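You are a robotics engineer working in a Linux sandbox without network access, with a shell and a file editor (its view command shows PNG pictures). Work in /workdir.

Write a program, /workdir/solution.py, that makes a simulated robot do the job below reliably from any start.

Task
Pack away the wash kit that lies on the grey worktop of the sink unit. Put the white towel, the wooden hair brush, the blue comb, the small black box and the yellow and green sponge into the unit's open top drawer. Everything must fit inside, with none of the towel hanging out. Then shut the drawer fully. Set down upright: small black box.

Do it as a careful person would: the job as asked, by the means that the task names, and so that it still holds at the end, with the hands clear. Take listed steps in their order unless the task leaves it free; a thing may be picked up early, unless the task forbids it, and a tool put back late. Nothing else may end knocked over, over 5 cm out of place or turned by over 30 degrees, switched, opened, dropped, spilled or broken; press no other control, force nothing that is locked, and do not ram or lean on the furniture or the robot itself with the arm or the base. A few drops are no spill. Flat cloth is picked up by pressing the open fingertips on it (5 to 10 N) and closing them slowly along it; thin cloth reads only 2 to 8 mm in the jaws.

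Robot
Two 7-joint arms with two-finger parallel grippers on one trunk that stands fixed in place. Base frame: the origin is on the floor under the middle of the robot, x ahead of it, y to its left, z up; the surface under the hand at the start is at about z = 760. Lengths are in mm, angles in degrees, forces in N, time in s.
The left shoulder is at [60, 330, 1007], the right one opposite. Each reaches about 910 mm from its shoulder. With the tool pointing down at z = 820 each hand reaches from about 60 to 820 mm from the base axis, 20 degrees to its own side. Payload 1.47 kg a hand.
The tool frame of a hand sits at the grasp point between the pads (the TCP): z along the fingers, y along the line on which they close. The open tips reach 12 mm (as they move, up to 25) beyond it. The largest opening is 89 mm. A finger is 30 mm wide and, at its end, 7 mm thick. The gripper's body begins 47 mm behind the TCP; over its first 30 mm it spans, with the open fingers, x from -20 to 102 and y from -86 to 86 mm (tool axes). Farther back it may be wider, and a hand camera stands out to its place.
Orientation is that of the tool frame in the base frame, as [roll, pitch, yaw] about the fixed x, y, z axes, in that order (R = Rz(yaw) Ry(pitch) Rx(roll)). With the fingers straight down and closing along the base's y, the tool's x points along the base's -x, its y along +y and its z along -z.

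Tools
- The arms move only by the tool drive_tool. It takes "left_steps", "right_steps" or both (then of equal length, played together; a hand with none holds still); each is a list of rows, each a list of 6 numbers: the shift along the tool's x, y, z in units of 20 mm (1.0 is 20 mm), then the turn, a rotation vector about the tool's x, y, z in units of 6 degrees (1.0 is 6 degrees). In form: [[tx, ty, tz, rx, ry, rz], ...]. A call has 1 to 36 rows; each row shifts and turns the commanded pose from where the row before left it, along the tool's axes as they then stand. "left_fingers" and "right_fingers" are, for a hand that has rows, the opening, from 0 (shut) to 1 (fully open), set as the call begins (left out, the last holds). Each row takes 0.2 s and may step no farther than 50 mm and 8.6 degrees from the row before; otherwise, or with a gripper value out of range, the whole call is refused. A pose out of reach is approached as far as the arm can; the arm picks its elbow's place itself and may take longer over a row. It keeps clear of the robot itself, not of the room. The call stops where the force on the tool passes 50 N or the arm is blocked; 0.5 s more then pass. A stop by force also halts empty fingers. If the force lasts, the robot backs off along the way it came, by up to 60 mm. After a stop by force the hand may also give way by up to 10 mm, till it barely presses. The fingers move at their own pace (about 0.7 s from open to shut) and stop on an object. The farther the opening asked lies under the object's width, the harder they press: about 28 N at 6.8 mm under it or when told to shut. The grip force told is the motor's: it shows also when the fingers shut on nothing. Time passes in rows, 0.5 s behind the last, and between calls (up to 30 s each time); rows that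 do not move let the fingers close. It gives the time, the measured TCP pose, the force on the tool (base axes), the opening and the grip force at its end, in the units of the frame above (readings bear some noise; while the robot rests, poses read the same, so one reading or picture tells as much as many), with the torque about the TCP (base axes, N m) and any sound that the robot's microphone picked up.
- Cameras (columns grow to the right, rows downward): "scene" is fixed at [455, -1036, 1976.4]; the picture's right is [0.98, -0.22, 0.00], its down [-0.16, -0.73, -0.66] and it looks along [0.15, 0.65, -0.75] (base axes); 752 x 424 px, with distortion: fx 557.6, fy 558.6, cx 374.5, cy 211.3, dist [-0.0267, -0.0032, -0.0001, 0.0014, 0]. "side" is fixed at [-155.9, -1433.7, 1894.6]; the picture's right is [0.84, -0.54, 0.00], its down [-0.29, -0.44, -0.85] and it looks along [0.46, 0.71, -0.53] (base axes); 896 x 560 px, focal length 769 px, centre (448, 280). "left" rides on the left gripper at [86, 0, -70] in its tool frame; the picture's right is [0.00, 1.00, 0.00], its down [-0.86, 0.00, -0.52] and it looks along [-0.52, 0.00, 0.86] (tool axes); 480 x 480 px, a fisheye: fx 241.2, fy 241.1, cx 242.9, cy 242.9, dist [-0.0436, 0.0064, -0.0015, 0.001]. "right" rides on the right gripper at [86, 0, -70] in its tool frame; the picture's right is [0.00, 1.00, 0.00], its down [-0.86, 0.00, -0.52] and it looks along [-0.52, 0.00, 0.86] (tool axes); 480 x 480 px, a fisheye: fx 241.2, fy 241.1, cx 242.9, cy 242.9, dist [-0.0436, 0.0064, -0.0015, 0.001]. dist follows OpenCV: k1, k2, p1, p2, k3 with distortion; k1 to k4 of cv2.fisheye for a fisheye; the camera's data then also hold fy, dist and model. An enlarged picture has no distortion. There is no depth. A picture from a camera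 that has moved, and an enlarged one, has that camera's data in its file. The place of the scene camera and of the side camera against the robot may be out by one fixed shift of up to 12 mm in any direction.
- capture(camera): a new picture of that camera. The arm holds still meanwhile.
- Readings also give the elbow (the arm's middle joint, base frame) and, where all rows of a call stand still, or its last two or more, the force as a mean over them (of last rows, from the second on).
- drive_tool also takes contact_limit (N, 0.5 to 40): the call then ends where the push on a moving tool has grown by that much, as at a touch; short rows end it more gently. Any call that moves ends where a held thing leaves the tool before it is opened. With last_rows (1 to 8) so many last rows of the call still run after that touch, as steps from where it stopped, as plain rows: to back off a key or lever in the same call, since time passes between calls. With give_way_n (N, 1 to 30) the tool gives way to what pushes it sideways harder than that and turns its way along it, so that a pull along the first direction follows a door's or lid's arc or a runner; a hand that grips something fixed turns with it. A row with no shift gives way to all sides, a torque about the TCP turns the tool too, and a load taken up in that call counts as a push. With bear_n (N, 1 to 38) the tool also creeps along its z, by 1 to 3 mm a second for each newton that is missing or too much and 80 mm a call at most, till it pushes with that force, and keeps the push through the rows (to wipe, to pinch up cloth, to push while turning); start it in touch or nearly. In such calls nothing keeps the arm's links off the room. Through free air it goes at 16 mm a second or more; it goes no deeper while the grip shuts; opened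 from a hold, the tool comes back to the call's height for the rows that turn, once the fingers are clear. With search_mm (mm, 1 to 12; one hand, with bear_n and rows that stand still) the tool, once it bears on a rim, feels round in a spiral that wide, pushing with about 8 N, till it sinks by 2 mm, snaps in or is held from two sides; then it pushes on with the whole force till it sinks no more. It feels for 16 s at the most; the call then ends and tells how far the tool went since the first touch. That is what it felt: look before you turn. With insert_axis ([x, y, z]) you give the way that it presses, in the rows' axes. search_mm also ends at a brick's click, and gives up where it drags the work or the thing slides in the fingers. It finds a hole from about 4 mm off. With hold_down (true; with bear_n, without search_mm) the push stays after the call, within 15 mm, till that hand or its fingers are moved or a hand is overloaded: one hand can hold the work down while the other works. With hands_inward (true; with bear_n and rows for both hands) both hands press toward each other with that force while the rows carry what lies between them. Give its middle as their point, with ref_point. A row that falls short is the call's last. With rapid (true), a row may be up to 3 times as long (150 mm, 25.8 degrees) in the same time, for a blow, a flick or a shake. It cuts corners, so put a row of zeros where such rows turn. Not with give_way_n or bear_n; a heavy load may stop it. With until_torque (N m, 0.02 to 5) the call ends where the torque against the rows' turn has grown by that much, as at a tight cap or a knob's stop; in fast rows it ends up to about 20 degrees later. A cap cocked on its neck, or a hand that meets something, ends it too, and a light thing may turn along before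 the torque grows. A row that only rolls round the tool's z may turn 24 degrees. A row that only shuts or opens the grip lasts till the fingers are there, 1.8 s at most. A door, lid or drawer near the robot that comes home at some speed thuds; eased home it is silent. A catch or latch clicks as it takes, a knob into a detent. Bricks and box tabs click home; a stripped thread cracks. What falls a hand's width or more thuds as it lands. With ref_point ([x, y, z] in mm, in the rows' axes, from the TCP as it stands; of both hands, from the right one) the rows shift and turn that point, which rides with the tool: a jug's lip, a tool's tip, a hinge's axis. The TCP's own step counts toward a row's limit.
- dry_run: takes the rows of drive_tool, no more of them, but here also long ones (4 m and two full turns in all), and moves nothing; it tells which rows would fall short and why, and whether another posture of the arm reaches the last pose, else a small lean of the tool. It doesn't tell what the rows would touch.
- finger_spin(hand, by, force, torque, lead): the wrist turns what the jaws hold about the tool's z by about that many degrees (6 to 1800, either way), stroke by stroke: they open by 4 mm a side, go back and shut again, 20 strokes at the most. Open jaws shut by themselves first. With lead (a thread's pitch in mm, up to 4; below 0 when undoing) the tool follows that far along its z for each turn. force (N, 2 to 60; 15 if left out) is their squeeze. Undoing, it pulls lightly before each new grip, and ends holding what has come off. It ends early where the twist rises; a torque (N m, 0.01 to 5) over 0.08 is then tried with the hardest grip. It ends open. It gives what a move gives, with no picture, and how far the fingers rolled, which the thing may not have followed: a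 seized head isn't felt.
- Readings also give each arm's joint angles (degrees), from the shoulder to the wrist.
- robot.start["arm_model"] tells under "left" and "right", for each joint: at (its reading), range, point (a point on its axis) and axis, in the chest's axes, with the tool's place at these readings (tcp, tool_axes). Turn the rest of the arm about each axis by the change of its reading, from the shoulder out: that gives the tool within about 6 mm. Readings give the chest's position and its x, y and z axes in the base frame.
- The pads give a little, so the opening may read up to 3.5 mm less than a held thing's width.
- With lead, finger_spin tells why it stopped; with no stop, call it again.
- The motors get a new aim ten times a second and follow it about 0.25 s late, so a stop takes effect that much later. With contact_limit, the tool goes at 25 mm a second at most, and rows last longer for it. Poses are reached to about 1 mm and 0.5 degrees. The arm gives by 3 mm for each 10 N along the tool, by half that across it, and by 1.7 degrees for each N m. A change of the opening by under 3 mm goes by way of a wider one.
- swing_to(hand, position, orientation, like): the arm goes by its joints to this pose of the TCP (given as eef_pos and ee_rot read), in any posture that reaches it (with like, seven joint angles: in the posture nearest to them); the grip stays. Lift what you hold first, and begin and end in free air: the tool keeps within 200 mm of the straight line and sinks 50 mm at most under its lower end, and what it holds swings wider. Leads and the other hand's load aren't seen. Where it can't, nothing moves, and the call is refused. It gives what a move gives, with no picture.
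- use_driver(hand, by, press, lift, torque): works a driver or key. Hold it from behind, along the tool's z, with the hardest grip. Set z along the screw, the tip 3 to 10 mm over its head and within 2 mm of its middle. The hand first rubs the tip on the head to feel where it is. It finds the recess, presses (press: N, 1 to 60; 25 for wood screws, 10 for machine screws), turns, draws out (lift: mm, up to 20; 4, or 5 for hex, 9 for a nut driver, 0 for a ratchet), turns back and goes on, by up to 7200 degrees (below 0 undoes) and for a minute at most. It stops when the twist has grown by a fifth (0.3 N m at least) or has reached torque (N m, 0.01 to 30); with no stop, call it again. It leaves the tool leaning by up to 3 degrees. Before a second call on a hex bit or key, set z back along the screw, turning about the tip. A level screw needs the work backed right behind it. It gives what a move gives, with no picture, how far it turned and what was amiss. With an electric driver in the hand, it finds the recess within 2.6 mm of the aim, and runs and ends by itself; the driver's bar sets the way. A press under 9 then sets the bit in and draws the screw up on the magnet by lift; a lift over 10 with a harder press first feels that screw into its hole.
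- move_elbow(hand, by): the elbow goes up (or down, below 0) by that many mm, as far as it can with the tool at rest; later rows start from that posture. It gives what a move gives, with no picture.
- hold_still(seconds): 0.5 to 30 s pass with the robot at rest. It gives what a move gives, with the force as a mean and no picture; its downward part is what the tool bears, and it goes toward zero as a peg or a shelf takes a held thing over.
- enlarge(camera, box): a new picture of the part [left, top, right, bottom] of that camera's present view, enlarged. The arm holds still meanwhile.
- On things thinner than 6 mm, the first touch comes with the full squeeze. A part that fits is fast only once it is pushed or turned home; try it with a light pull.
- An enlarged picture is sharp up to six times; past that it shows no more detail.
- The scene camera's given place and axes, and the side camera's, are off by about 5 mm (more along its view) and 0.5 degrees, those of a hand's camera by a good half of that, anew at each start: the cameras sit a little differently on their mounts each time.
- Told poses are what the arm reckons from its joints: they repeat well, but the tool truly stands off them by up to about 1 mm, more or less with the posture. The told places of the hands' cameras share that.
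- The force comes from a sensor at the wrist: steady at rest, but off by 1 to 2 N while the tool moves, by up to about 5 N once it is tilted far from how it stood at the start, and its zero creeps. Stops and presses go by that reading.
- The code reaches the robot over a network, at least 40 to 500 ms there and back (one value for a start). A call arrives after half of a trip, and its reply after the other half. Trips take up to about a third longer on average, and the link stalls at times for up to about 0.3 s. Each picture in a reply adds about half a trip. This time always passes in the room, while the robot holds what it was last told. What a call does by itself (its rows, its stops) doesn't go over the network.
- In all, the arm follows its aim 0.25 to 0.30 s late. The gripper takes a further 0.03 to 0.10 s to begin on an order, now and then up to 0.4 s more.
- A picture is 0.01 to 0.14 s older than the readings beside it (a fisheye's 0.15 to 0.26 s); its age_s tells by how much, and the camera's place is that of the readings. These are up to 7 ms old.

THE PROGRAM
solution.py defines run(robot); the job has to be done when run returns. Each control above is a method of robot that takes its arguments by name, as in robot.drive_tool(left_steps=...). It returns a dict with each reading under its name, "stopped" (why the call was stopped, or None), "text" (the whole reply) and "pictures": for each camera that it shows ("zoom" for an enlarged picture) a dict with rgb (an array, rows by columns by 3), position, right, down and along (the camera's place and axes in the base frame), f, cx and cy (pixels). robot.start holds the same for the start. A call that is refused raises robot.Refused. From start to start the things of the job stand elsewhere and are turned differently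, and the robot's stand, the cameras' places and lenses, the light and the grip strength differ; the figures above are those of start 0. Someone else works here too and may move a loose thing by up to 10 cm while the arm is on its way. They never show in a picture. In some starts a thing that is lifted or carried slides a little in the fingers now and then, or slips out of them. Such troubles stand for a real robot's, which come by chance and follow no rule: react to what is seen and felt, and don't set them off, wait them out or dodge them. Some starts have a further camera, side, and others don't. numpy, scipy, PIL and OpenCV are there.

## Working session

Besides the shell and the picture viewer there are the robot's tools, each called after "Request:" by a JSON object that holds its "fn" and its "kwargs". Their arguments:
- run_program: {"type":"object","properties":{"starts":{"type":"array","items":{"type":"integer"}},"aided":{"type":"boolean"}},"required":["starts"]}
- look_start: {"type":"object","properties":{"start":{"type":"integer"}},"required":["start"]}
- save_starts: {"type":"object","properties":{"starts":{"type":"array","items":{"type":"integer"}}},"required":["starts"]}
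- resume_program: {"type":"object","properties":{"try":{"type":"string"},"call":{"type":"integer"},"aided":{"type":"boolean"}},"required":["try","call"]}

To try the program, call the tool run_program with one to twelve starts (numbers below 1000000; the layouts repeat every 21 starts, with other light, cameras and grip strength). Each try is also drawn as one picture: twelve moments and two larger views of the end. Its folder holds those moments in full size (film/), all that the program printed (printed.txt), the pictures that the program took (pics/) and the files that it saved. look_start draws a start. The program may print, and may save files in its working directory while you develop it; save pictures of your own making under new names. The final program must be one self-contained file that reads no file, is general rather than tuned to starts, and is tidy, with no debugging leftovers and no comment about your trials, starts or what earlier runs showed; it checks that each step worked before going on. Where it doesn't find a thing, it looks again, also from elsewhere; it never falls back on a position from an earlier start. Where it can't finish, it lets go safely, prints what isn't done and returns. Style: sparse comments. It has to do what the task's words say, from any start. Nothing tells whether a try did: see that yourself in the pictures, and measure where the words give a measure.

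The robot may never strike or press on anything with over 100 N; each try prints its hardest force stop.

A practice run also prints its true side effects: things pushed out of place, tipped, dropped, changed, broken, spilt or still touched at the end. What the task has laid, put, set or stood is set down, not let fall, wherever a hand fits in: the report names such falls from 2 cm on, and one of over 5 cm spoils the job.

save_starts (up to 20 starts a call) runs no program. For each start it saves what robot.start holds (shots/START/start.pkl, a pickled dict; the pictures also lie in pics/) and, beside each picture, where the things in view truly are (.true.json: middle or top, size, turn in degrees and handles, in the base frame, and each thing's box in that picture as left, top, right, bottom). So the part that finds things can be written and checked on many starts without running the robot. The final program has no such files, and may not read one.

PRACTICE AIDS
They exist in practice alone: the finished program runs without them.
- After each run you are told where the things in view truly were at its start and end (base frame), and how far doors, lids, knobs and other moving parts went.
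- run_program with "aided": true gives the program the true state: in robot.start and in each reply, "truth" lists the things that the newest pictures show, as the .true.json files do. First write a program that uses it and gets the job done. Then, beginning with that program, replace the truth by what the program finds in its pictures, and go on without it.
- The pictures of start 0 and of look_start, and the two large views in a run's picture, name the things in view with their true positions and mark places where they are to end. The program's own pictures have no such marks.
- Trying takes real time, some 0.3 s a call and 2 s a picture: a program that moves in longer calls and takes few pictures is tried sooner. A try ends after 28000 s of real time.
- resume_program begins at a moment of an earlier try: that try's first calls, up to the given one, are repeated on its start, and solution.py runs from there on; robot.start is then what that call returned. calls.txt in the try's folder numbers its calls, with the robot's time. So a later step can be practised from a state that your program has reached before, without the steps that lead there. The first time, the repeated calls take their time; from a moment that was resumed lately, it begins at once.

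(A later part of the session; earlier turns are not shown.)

Request:
{"fn": "run_program", "kwargs": {"starts": [275,277,278,279,280,281,282,283,285,286,292,294]}}

```text
start 275: the program ran to its end; ended at 388 s after 203 calls; force stops 0; side effects: none; picture: runs/045_start275/film.png
truly, at the start (base frame, mm): white neck towel middle [898.0, 196.0, 913.0], its own corners [[708.0, 151.0, 920.0], [826.0, 22.0, 913.0], [1072.0, 246.0, 920.0], [954.0, 374.0, 913.0]], 100% lying open; top wash unit drawer inside top [581.0, 43.0, 760.0], turned -45.0 degrees; wooden hair brush middle [784.0, 312.0, 928.0], turned -126.0 degrees; comb middle [588.0, 200.0, 912.0], turned 97.0 degrees; sponge middle [703.0, 416.0, 926.0]; small black box middle [539.0, 441.0, 930.0], turned 162.0 degrees; top wash unit drawer middle [535.0, -2.0, 780.0], slid to 350.0 (shut 0.0, open 475.0)
truly, at the end (base frame, mm): white neck towel middle [876.0, 353.0, 781.0], its own corners [[761.0, 296.0, 762.0], [876.0, 262.0, 762.0], [915.0, 393.0, 762.0], [872.0, 316.0, 762.0]], 28% lying open; wooden hair brush middle [753.0, 146.0, 778.0], turned 132.0 degrees; comb middle [813.0, 202.0, 761.0], turned 136.0 degrees; sponge middle [708.0, 305.0, 776.0]; small black box middle [650.0, 252.0, 779.0], turned 135.0 degrees; top wash unit drawer middle [783.0, 245.0, 780.0], slid to 0.0 (shut 0.0, open 475.0); second wash unit drawer middle [783.0, 245.0, 636.0], slid to 0.0 (shut 0.0, open 475.0)
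truly, parts that move: top wash unit drawer slides from 0 (shut) to 475 (open) mm: 350 at the start, -0 to 350 on the way, 0 at the end; second wash unit drawer slides from 0 (shut) to 475 (open) mm: 0 at the start, 0 to 0 on the way, 0 at the end; third wash unit drawer slides from 0 (shut) to 475 (open) mm: 0 at the start, 0 to 0 on the way, 0 at the end; tap lever turns from 0 (shut) to 40 (open) degrees: -0 at the start, -0 to -0 on the way, -0 at the end; tap spout turns from 0 (shut) to 60 (open) degrees: 0 at the start, 0 to 0 on the way, 0 at the end; right wash unit sink cupboard door turns from 0 (shut) to 94 (open) degrees: 0 at the start, 0 to 0 on the way, 0 at the end
The wash kit is packed and the drawer is shut.

start 277: the program ran to its end; ended at 323 s after 185 calls; force stops 0; side effects: none; picture: runs/045_start277/film.png
truly, at the start (base frame, mm): white neck towel middle [898.0, 196.0, 913.0], its own corners [[708.0, 151.0, 920.0], [826.0, 22.0, 913.0], [1072.0, 246.0, 920.0], [954.0, 374.0, 913.0]], 100% lying open; top wash unit drawer inside top [581.0, 43.0, 760.0], turned -45.0 degrees; wooden hair brush middle [807.0, 402.0, 928.0], turned -72.0 degrees; comb middle [615.0, 144.0, 912.0], turned -35.0 degrees; sponge middle [569.0, 366.0, 926.0]; small black box middle [644.0, 496.0, 930.0], turned -162.0 degrees; top wash unit drawer middle [535.0, -2.0, 780.0], slid to 350.0 (shut 0.0, open 475.0)
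truly, at the end (base frame, mm): white neck towel middle [891.0, 330.0, 778.0], its own corners [[768.0, 348.0, 772.0], [885.0, 292.0, 768.0], [940.0, 350.0, 762.0], [834.0, 313.0, 762.0]], 32% lying open; wooden hair brush middle [755.0, 144.0, 778.0], turned -43.0 degrees; comb middle [811.0, 201.0, 761.0], turned -45.0 degrees; sponge middle [706.0, 304.0, 776.0]; small black box middle [649.0, 252.0, 779.0], turned -135.0 degrees; top wash unit drawer middle [782.0, 245.0, 780.0], slid to 0.0 (shut 0.0, open 475.0); second wash unit drawer middle [782.0, 245.0, 636.0], slid to 0.0 (shut 0.0, open 475.0)
truly, parts that move: top wash unit drawer slides from 0 (shut) to 475 (open) mm: 350 at the start, -0 to 350 on the way, 0 at the end; second wash unit drawer slides from 0 (shut) to 475 (open) mm: 0 at the start, 0 to 0 on the way, 0 at the end; third wash unit drawer slides from 0 (shut) to 475 (open) mm: 0 at the start, 0 to 0 on the way, 0 at the end; tap lever turns from 0 (shut) to 40 (open) degrees: -0 at the start, -0 to -0 on the way, -0 at the end; tap spout turns from 0 (shut) to 60 (open) degrees: 0 at the start, 0 to 0 on the way, 0 at the end; right wash unit sink cupboard door turns from 0 (shut) to 94 (open) degrees: 0 at the start, 0 to 0 on the way, 0 at the end
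The wash kit is packed and the drawer is shut.

start 278: the program ran to its end; ended at 381 s after 183 calls; force stops 0; side effects: none; picture: runs/045_start278/film.png
truly, at the start (base frame, mm): white neck towel middle [898.0, 196.0, 913.0], its own corners [[708.0, 151.0, 920.0], [826.0, 22.0, 913.0], [1072.0, 246.0, 920.0], [954.0, 374.0, 913.0]], 100% lying open; top wash unit drawer inside top [581.0, 43.0, 760.0], turned -45.0 degrees; wooden hair brush middle [727.0, 25.0, 928.0], turned 139.0 degrees; comb middle [732.0, 324.0, 912.0], turned 173.0 degrees; sponge middle [475.0, 380.0, 927.0]; small black box middle [638.0, 219.0, 930.0], turned -112.0 degrees; top wash unit drawer middle [535.0, -2.0, 780.0], slid to 350.0 (shut 0.0, open 475.0)
truly, at the end (base frame, mm): white neck towel middle [886.0, 320.0, 781.0], its own corners [[766.0, 300.0, 762.0], [874.0, 252.0, 762.0], [935.0, 347.0, 762.0], [870.0, 284.0, 762.0]], 27% lying open; wooden hair brush middle [744.0, 140.0, 778.0], turned 103.0 degrees; comb middle [826.0, 212.0, 761.0], turned 135.0 degrees; sponge middle [707.0, 304.0, 776.0]; small black box middle [648.0, 250.0, 779.0], turned -135.0 degrees; top wash unit drawer middle [782.0, 245.0, 780.0], slid to 0.0 (shut 0.0, open 475.0); second wash unit drawer middle [782.0, 245.0, 636.0], slid to 0.0 (shut 0.0, open 475.0)
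truly, parts that move: top wash unit drawer slides from 0 (shut) to 475 (open) mm: 350 at the start, -0 to 350 on the way, 0 at the end; second wash unit drawer slides from 0 (shut) to 475 (open) mm: 0 at the start, 0 to 0 on the way, 0 at the end; third wash unit drawer slides from 0 (shut) to 475 (open) mm: 0 at the start, 0 to 0 on the way, 0 at the end; tap lever turns from 0 (shut) to 40 (open) degrees: -0 at the start, -0 to -0 on the way, -0 at the end; right wash unit sink cupboard door turns from 0 (shut) to 94 (open) degrees: 0 at the start, 0 to 0 on the way, 0 at the end
The wash kit is packed and the drawer is shut.

start 279: the program ran to its end; ended at 384 s after 205 calls; force stops 0; side effects: none; picture: runs/045_start279/film.png
truly, at the start (base frame, mm): white neck towel middle [898.0, 196.0, 913.0], its own corners [[708.0, 151.0, 920.0], [826.0, 22.0, 913.0], [1072.0, 246.0, 920.0], [954.0, 374.0, 913.0]], 100% lying open; top wash unit drawer inside top [581.0, 43.0, 760.0], turned -45.0 degrees; wooden hair brush middle [708.0, 77.0, 928.0], turned -34.0 degrees; comb middle [594.0, 314.0, 912.0], turned -179.0 degrees; sponge middle [498.0, 406.0, 926.0]; small black box middle [808.0, 445.0, 930.0], turned 67.0 degrees; top wash unit drawer middle [535.0, -2.0, 780.0], slid to 350.0 (shut 0.0, open 475.0)
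truly, at the end (base frame, mm): white neck towel middle [876.0, 346.0, 779.0], its own corners [[772.0, 304.0, 765.0], [888.0, 303.0, 767.0], [911.0, 387.0, 762.0], [834.0, 312.0, 762.0]], 31% lying open; wooden hair brush middle [749.0, 138.0, 778.0], turned -13.0 degrees; comb middle [817.0, 209.0, 761.0], turned 135.0 degrees; sponge middle [706.0, 306.0, 776.0]; small black box middle [669.0, 231.0, 779.0], turned -45.0 degrees; top wash unit drawer middle [783.0, 245.0, 780.0], slid to 0.0 (shut 0.0, open 475.0); second wash unit drawer middle [783.0, 245.0, 636.0], slid to 0.0 (shut 0.0, open 475.0)
truly, parts that move: top wash unit drawer slides from 0 (shut) to 475 (open) mm: 350 at the start, -0 to 350 on the way, 0 at the end; second wash unit drawer slides from 0 (shut) to 475 (open) mm: 0 at the start, 0 to 0 on the way, 0 at the end; third wash unit drawer slides from 0 (shut) to 475 (open) mm: 0 at the start, 0 to 0 on the way, 0 at the end; tap lever turns from 0 (shut) to 40 (open) degrees: -0 at the start, -0 to -0 on the way, -0 at the end; tap spout turns from 0 (shut) to 60 (open) degrees: 0 at the start, 0 to 0 on the way, 0 at the end; right wash unit sink cupboard door turns from 0 (shut) to 94 (open) degrees: 0 at the start, 0 to 0 on the way, 0 at the end
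The wash kit is packed and the drawer is shut.

start 280: the program ran to its end; ended at 311 s after 165 calls; force stops 0; side effects: none; picture: runs/045_start280/film.png
truly, at the start (base frame, mm): white neck towel middle [898.0, 196.0, 913.0], its own corners [[708.0, 151.0, 920.0], [826.0, 22.0, 913.0], [1072.0, 246.0, 920.0], [954.0, 374.0, 913.0]], 100% lying open; top wash unit drawer inside top [581.0, 43.0, 760.0], turned -45.0 degrees; wooden hair brush middle [743.0, 312.0, 928.0], turned 29.0 degrees; comb middle [543.0, 231.0, 912.0], turned 19.0 degrees; sponge middle [444.0, 307.0, 926.0]; small black box middle [622.0, 419.0, 930.0], turned 123.0 degrees; top wash unit drawer middle [535.0, -2.0, 780.0], slid to 350.0 (shut 0.0, open 475.0)
truly, at the end (base frame, mm): white neck towel middle [886.0, 327.0, 778.0], its own corners [[771.0, 360.0, 780.0], [865.0, 270.0, 770.0], [937.0, 342.0, 762.0], [831.0, 315.0, 762.0]], 32% lying open; wooden hair brush middle [751.0, 136.0, 778.0], turned -13.0 degrees; comb middle [818.0, 208.0, 761.0], turned -45.0 degrees; sponge middle [708.0, 305.0, 776.0]; small black box middle [648.0, 252.0, 779.0], turned 45.0 degrees; top wash unit drawer middle [782.0, 245.0, 780.0], slid to 0.0 (shut 0.0, open 475.0); second wash unit drawer middle [782.0, 245.0, 636.0], slid to 0.0 (shut 0.0, open 475.0)
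truly, parts that move: top wash unit drawer slides from 0 (shut) to 475 (open) mm: 350 at the start, -0 to 350 on the way, 0 at the end; second wash unit drawer slides from 0 (shut) to 475 (open) mm: 0 at the start, 0 to 0 on the way, 0 at the end; third wash unit drawer slides from 0 (shut) to 475 (open) mm: 0 at the start, 0 to 0 on the way, 0 at the end; tap lever turns from 0 (shut) to 40 (open) degrees: -0 at the start, -0 to -0 on the way, -0 at the end; right wash unit sink cupboard door turns from 0 (shut) to 94 (open) degrees: 0 at the start, 0 to 0 on the way, 0 at the end
The wash kit is packed and the drawer is shut.

start 281: the program ran to its end; ended at 371 s after 219 calls; force stops 0; side effects: none; picture: runs/045_start281/film.png
truly, at the start (base frame, mm): white neck towel middle [898.0, 196.0, 913.0], its own corners [[708.0, 151.0, 920.0], [826.0, 22.0, 913.0], [1072.0, 246.0, 920.0], [954.0, 374.0, 913.0]], 100% lying open; top wash unit drawer inside top [581.0, 43.0, 760.0], turned -45.0 degrees; wooden hair brush middle [711.0, 291.0, 928.0], turned -165.0 degrees; comb middle [581.0, 381.0, 912.0], turned 179.0 degrees; sponge middle [598.0, 175.0, 926.0]; small black box middle [791.0, 428.0, 930.0], turned 13.0 degrees; top wash unit drawer middle [535.0, -2.0, 780.0], slid to 350.0 (shut 0.0, open 475.0)
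truly, at the end (base frame, mm): white neck towel middle [872.0, 338.0, 778.0], its own corners [[761.0, 329.0, 765.0], [884.0, 211.0, 762.0], [909.0, 383.0, 762.0], [821.0, 308.0, 762.0]], 36% lying open; wooden hair brush middle [753.0, 147.0, 778.0], turned 135.0 degrees; comb middle [811.0, 200.0, 761.0], turned 135.0 degrees; sponge middle [706.0, 306.0, 776.0]; small black box middle [648.0, 253.0, 779.0], turned -45.0 degrees; top wash unit drawer middle [782.0, 245.0, 780.0], slid to 0.0 (shut 0.0, open 475.0); second wash unit drawer middle [782.0, 245.0, 636.0], slid to 0.0 (shut 0.0, open 475.0)
truly, parts that move: top wash unit drawer slides from 0 (shut) to 475 (open) mm: 350 at the start, -0 to 350 on the way, 0 at the end; second wash unit drawer slides from 0 (shut) to 475 (open) mm: 0 at the start, 0 to 0 on the way, 0 at the end; third wash unit drawer slides from 0 (shut) to 475 (open) mm: 0 at the start, 0 to 0 on the way, 0 at the end; tap lever turns from 0 (shut) to 40 (open) degrees: -0 at the start, -0 to -0 on the way, -0 at the end; tap spout turns from 0 (shut) to 60 (open) degrees: 0 at the start, 0 to 0 on the way, 0 at the end; right wash unit sink cupboard door turns from 0 (shut) to 94 (open) degrees: 0 at the start, 0 to 0 on the way, 0 at the end
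The wash kit is packed and the drawer is shut.

start 282: the program ran to its end; ended at 321 s after 176 calls; force stops 0; side effects: none; picture: runs/045_start282/film.png
truly, at the start (base frame, mm): white neck towel middle [898.0, 196.0, 913.0], its own corners [[708.0, 151.0, 920.0], [826.0, 22.0, 913.0], [1072.0, 246.0, 920.0], [954.0, 374.0, 913.0]], 100% lying open; top wash unit drawer inside top [581.0, 43.0, 760.0], turned -45.0 degrees; wooden hair brush middle [671.0, 204.0, 928.0], turned -135.0 degrees; comb middle [577.0, 248.0, 912.0], turned 72.0 degrees; sponge middle [424.0, 318.0, 926.0]; small black box middle [498.0, 410.0, 930.0], turned 83.0 degrees; top wash unit drawer middle [535.0, -2.0, 780.0], slid to 350.0 (shut 0.0, open 475.0)
truly, at the end (base frame, mm): white neck towel middle [896.0, 331.0, 779.0], its own corners [[772.0, 338.0, 769.0], [903.0, 249.0, 769.0], [940.0, 361.0, 762.0], [837.0, 315.0, 762.0]], 35% lying open; wooden hair brush middle [756.0, 146.0, 778.0], turned 136.0 degrees; comb middle [812.0, 201.0, 761.0], turned -45.0 degrees; sponge middle [706.0, 305.0, 776.0]; small black box middle [639.0, 262.0, 779.0], turned 45.0 degrees; top wash unit drawer middle [782.0, 245.0, 780.0], slid to -0.0 (shut 0.0, open 475.0); second wash unit drawer middle [782.0, 245.0, 636.0], slid to 0.0 (shut 0.0, open 475.0)
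truly, parts that move: top wash unit drawer slides from 0 (shut) to 475 (open) mm: 350 at the start, -0 to 350 on the way, -0 at the end; second wash unit drawer slides from 0 (shut) to 475 (open) mm: 0 at the start, 0 to 0 on the way, 0 at the end; third wash unit drawer slides from 0 (shut) to 475 (open) mm: 0 at the start, 0 to 0 on the way, 0 at the end; right wash unit sink cupboard door turns from 0 (shut) to 94 (open) degrees: 0 at the start, 0 to 0 on the way, 0 at the end
The comb slipped or was not set down; looking for it again.
The wash kit is packed and the drawer is shut.

start 283: the program ran to its end; ended at 293 s after 161 calls; force stops 0; side effects: none; picture: runs/045_start283/film.png
truly, at the start (base frame, mm): white neck towel middle [898.0, 196.0, 913.0], its own corners [[708.0, 151.0, 920.0], [826.0, 22.0, 913.0], [1072.0, 246.0, 920.0], [954.0, 374.0, 913.0]], 100% lying open; top wash unit drawer inside top [581.0, 43.0, 760.0], turned -45.0 degrees; wooden hair brush middle [634.0, 192.0, 928.0], turned 71.0 degrees; comb middle [520.0, 307.0, 912.0], turned 134.0 degrees; sponge middle [691.0, 394.0, 926.0]; small black box middle [576.0, 514.0, 930.0], turned 34.0 degrees; top wash unit drawer middle [535.0, -2.0, 780.0], slid to 350.0 (shut 0.0, open 475.0)
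truly, at the end (base frame, mm): white neck towel middle [882.0, 327.0, 779.0], its own corners [[755.0, 324.0, 775.0], [850.0, 265.0, 768.0], [935.0, 351.0, 762.0], [829.0, 314.0, 762.0]], 34% lying open; wooden hair brush middle [759.0, 138.0, 778.0], turned -44.0 degrees; comb middle [810.0, 199.0, 761.0], turned 135.0 degrees; sponge middle [706.0, 303.0, 776.0]; small black box middle [650.0, 250.0, 779.0], turned -45.0 degrees; top wash unit drawer middle [782.0, 245.0, 780.0], slid to 0.0 (shut 0.0, open 475.0); second wash unit drawer middle [782.0, 245.0, 636.0], slid to 0.0 (shut 0.0, open 475.0)
truly, parts that move: top wash unit drawer slides from 0 (shut) to 475 (open) mm: 350 at the start, -0 to 350 on the way, 0 at the end; second wash unit drawer slides from 0 (shut) to 475 (open) mm: 0 at the start, 0 to 0 on the way, 0 at the end; third wash unit drawer slides from 0 (shut) to 475 (open) mm: 0 at the start, 0 to 0 on the way, 0 at the end; tap lever turns from 0 (shut) to 40 (open) degrees: -0 at the start, -0 to -0 on the way, -0 at the end; tap spout turns from 0 (shut) to 60 (open) degrees: 0 at the start, 0 to 0 on the way, 0 at the end; right wash unit sink cupboard door turns from 0 (shut) to 94 (open) degrees: 0 at the start, 0 to 0 on the way, 0 at the end
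The wash kit is packed and the drawer is shut.

start 285: the program ran to its end; ended at 366 s after 196 calls; force stops 0; side effects: none; picture: runs/045_start285/film.png
truly, at the start (base frame, mm): white neck towel middle [874.0, -497.0, 913.0], its own corners [[707.0, -394.0, 920.0], [699.0, -569.0, 913.0], [1031.0, -585.0, 920.0], [1039.0, -411.0, 913.0]], 100% lying open; top wash unit drawer inside top [541.0, -380.0, 760.0], turned -90.0 degrees; wooden hair brush middle [644.0, -456.0, 928.0], turned 85.0 degrees; comb middle [719.0, -235.0, 912.0], turned -15.0 degrees; sponge middle [669.0, -125.0, 926.0]; small black box middle [883.0, -330.0, 930.0], turned 169.0 degrees; top wash unit drawer middle [476.0, -380.0, 780.0], slid to 350.0 (shut 0.0, open 475.0)
truly, at the end (base frame, mm): white neck towel middle [913.0, -392.0, 774.0], its own corners [[827.0, -280.0, 762.0], [812.0, -452.0, 761.0], [947.0, -481.0, 771.0], [894.0, -345.0, 763.0]], 43% lying open; wooden hair brush middle [737.0, -424.0, 778.0], turned 90.0 degrees; comb middle [815.0, -433.0, 766.0], turned -92.0 degrees; sponge middle [810.0, -286.0, 779.0]; small black box middle [737.0, -270.0, 779.0], turned -90.0 degrees; top wash unit drawer middle [826.0, -380.0, 780.0], slid to -0.0 (shut 0.0, open 475.0); second wash unit drawer middle [826.0, -380.0, 636.0], slid to 0.0 (shut 0.0, open 475.0)
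truly, parts that move: top wash unit drawer slides from 0 (shut) to 475 (open) mm: 350 at the start, -0 to 350 on the way, -0 at the end; second wash unit drawer slides from 0 (shut) to 475 (open) mm: 0 at the start, 0 to 0 on the way, 0 at the end; third wash unit drawer slides from 0 (shut) to 475 (open) mm: 0 at the start, 0 to 0 on the way, 0 at the end
The comb slipped or was not set down; looking for it again.
The wash kit is packed and the drawer is shut.

start 286: the program ran to its end; ended at 371 s after 207 calls; force stops 0; side effects: none; picture: runs/045_start286/film.png
truly, at the start (base frame, mm): white neck towel middle [924.0, -497.0, 913.0], its own corners [[757.0, -394.0, 920.0], [749.0, -569.0, 913.0], [1081.0, -585.0, 920.0], [1089.0, -411.0, 913.0]], 100% lying open; top wash unit drawer inside top [591.0, -380.0, 760.0], turned -90.0 degrees; wooden hair brush middle [688.0, -347.0, 928.0], turned 88.0 degrees; comb middle [819.0, -198.0, 912.0], turned -9.0 degrees; sponge middle [730.0, -71.0, 926.0]; small black box middle [872.0, -366.0, 930.0], turned -140.0 degrees; top wash unit drawer middle [526.0, -380.0, 780.0], slid to 350.0 (shut 0.0, open 475.0)
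truly, at the end (base frame, mm): white neck towel middle [959.0, -386.0, 784.0], its own corners [[903.0, -360.0, 771.0], [918.0, -460.0, 765.0], [974.0, -447.0, 762.0], [928.0, -320.0, 762.0]], 22% lying open; wooden hair brush middle [794.0, -426.0, 778.0], turned 89.0 degrees; comb middle [864.0, -433.0, 761.0], turned 90.0 degrees; sponge middle [863.0, -287.0, 776.0]; small black box middle [785.0, -282.0, 779.0], turned 90.0 degrees; top wash unit drawer middle [876.0, -380.0, 780.0], slid to 0.0 (shut 0.0, open 475.0); second wash unit drawer middle [876.0, -380.0, 636.0], slid to 0.0 (shut 0.0, open 475.0)
truly, parts that move: top wash unit drawer slides from 0 (shut) to 475 (open) mm: 350 at the start, -0 to 350 on the way, 0 at the end; second wash unit drawer slides from 0 (shut) to 475 (open) mm: 0 at the start, 0 to 0 on the way, 0 at the end; third wash unit drawer slides from 0 (shut) to 475 (open) mm: 0 at the start, 0 to 0 on the way, 0 at the end
The wash kit is packed and the drawer is shut.

start 292: the program ran to its end; ended at 373 s after 182 calls; force stops 0; side effects: none; picture: runs/045_start292/film.png
truly, at the start (base frame, mm): white neck towel middle [924.0, -497.0, 913.0], its own corners [[757.0, -394.0, 920.0], [749.0, -569.0, 913.0], [1081.0, -585.0, 920.0], [1089.0, -411.0, 913.0]], 100% lying open; top wash unit drawer inside top [591.0, -380.0, 760.0], turned -90.0 degrees; wooden hair brush middle [774.0, -330.0, 928.0], turned 180.0 degrees; comb middle [713.0, -240.0, 912.0], turned 180.0 degrees; sponge middle [702.0, -113.0, 926.0]; small black box middle [827.0, -94.0, 930.0], turned -10.0 degrees; top wash unit drawer middle [526.0, -380.0, 780.0], slid to 350.0 (shut 0.0, open 475.0)
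truly, at the end (base frame, mm): white neck towel middle [966.0, -407.0, 781.0], its own corners [[921.0, -314.0, 764.0], [897.0, -452.0, 763.0], [974.0, -482.0, 767.0], [944.0, -337.0, 762.0]], 27% lying open; wooden hair brush middle [785.0, -429.0, 778.0], turned 91.0 degrees; comb middle [863.0, -434.0, 761.0], turned 90.0 degrees; sponge middle [862.0, -288.0, 776.0]; small black box middle [786.0, -282.0, 779.0], turned -90.0 degrees; top wash unit drawer middle [876.0, -380.0, 780.0], slid to -0.0 (shut 0.0, open 475.0); second wash unit drawer middle [876.0, -380.0, 636.0], slid to 0.0 (shut 0.0, open 475.0)
truly, parts that move: top wash unit drawer slides from 0 (shut) to 475 (open) mm: 350 at the start, -0 to 350 on the way, -0 at the end; second wash unit drawer slides from 0 (shut) to 475 (open) mm: 0 at the start, 0 to 0 on the way, 0 at the end; third wash unit drawer slides from 0 (shut) to 475 (open) mm: 0 at the start, 0 to 0 on the way, 0 at the end
The wash kit is packed and the drawer is shut.

start 294: the program ran to its end; ended at 455 s after 245 calls; force stops 0; side effects: none; picture: runs/045_start294/film.png
truly, at the start (base frame, mm): white neck towel middle [874.0, -497.0, 913.0], its own corners [[707.0, -394.0, 920.0], [699.0, -569.0, 913.0], [1031.0, -585.0, 920.0], [1039.0, -411.0, 913.0]], 100% lying open; top wash unit drawer inside top [541.0, -380.0, 760.0], turned -90.0 degrees; wooden hair brush middle [802.0, -318.0, 928.0], turned -159.0 degrees; comb middle [786.0, -240.0, 912.0], turned 180.0 degrees; sponge middle [892.0, -163.0, 926.0]; small black box middle [871.0, -57.0, 930.0], turned -128.0 degrees; top wash unit drawer middle [476.0, -380.0, 780.0], slid to 350.0 (shut 0.0, open 475.0)
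truly, at the end (base frame, mm): white neck towel middle [918.0, -376.0, 781.0], its own corners [[831.0, -337.0, 763.0], [874.0, -451.0, 762.0], [932.0, -419.0, 762.0], [880.0, -311.0, 762.0]], 29% lying open; wooden hair brush middle [735.0, -434.0, 778.0], turned -89.0 degrees; comb middle [814.0, -429.0, 761.0], turned 90.0 degrees; sponge middle [814.0, -284.0, 777.0]; small black box middle [737.0, -280.0, 779.0], turned -90.0 degrees; top wash unit drawer middle [826.0, -380.0, 780.0], slid to -0.0 (shut 0.0, open 475.0); second wash unit drawer middle [826.0, -380.0, 636.0], slid to 0.0 (shut 0.0, open 475.0)
truly, parts that move: top wash unit drawer slides from 0 (shut) to 475 (open) mm: 350 at the start, -0 to 350 on the way, -0 at the end; second wash unit drawer slides from 0 (shut) to 475 (open) mm: 0 at the start, 0 to 0 on the way, 0 at the end; third wash unit drawer slides from 0 (shut) to 475 (open) mm: 0 at the start, 0 to 0 on the way, 0 at the end; tap lever turns from 0 (shut) to 40 (open) degrees: -0 at the start, -0 to -0 on the way, -0 at the end; tap spout turns from 0 (shut) to 60 (open) degrees: 0 at the start, 0 to 0 on the way, 0 at the end
The black box is out of reach; sweeping it nearer.
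The wash kit is packed and the drawer is shut.
```

```bash
cd /workdir && md5sum solution.py dev/final_045.py && python3 -m py_compile solution.py && wc -l solution.py && grep -nE "open\(|truth|pickle|imread|imwrite|\.save\(" solution.py; ls runs | tail -15
```

```text
dcfee292c6bda887defe38eccf89a3a8  solution.py
dcfee292c6bda887defe38eccf89a3a8  dev/final_045.py
1930 solution.py
042_start273
043_start273
044_start168
045_start275
045_start277
045_start278
045_start279
045_start280
045_start281
045_start282
045_start283
045_start285
045_start286
045_start292
045_start294
```

View /workdir/runs/045_start294/film.png

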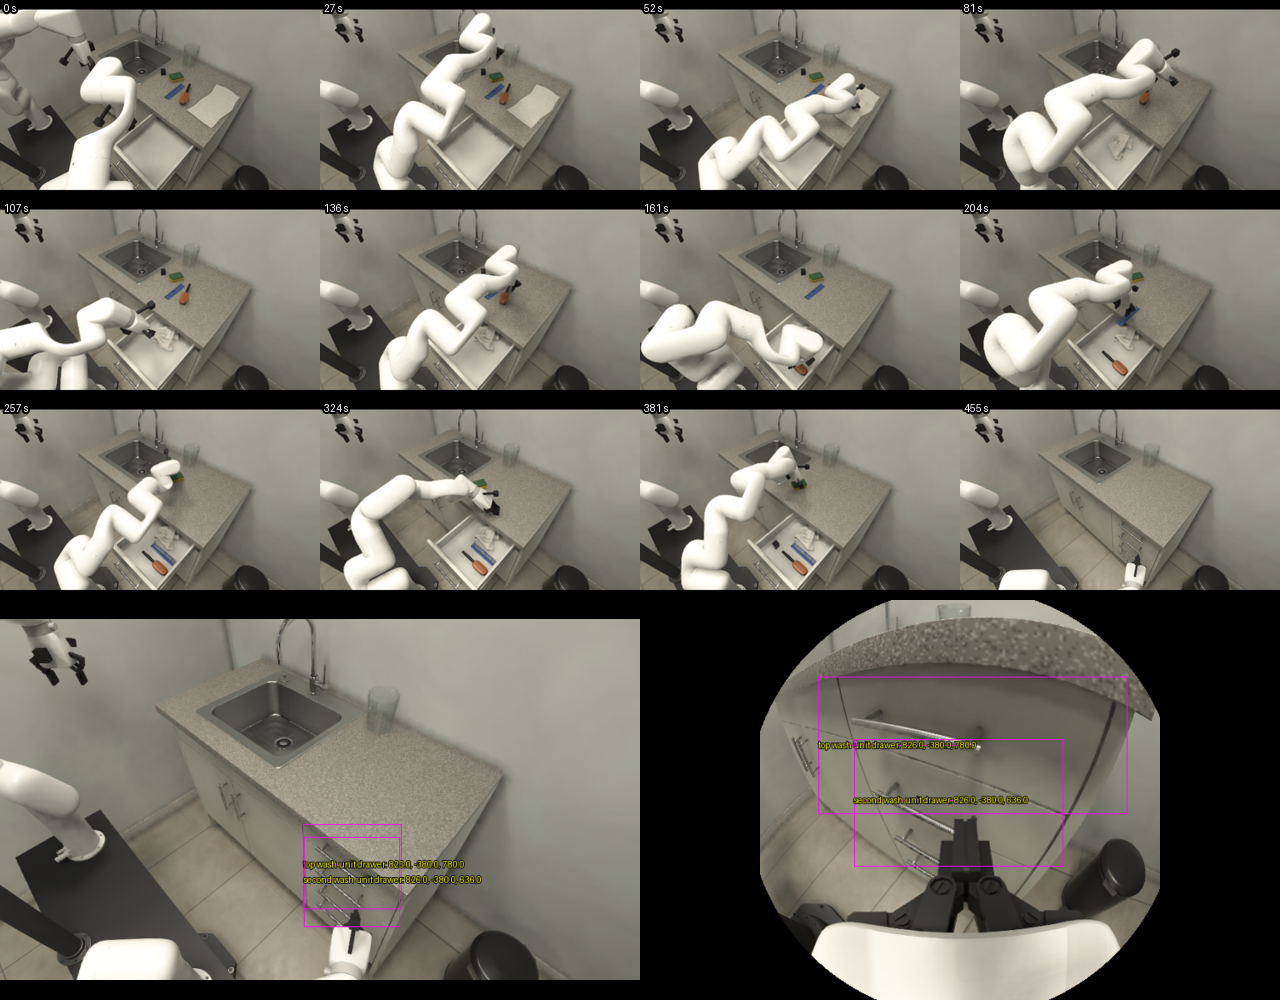

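```bash
cd /workdir && for d in runs/045_*; do echo "== $d"; cat $d/printed.txt | head -20; done
```

```text
== runs/045_start275
The wash kit is packed and the drawer is shut.
== runs/045_start277
The wash kit is packed and the drawer is shut.
== runs/045_start278
The wash kit is packed and the drawer is shut.
== runs/045_start279
The wash kit is packed and the drawer is shut.
== runs/045_start280
The wash kit is packed and the drawer is shut.
== runs/045_start281
The wash kit is packed and the drawer is shut.
== runs/045_start282
The comb slipped or was not set down; looking for it again.
The wash kit is packed and the drawer is shut.
== runs/045_start283
The wash kit is packed and the drawer is shut.
== runs/045_start285
The comb slipped or was not set down; looking for it again.
The wash kit is packed and the drawer is shut.
== runs/045_start286
The wash kit is packed and the drawer is shut.
== runs/045_start292
The wash kit is packed and the drawer is shut.
== runs/045_start294
The black box is out of reach; sweeping it nearer.
The wash kit is packed and the drawer is shut.
```

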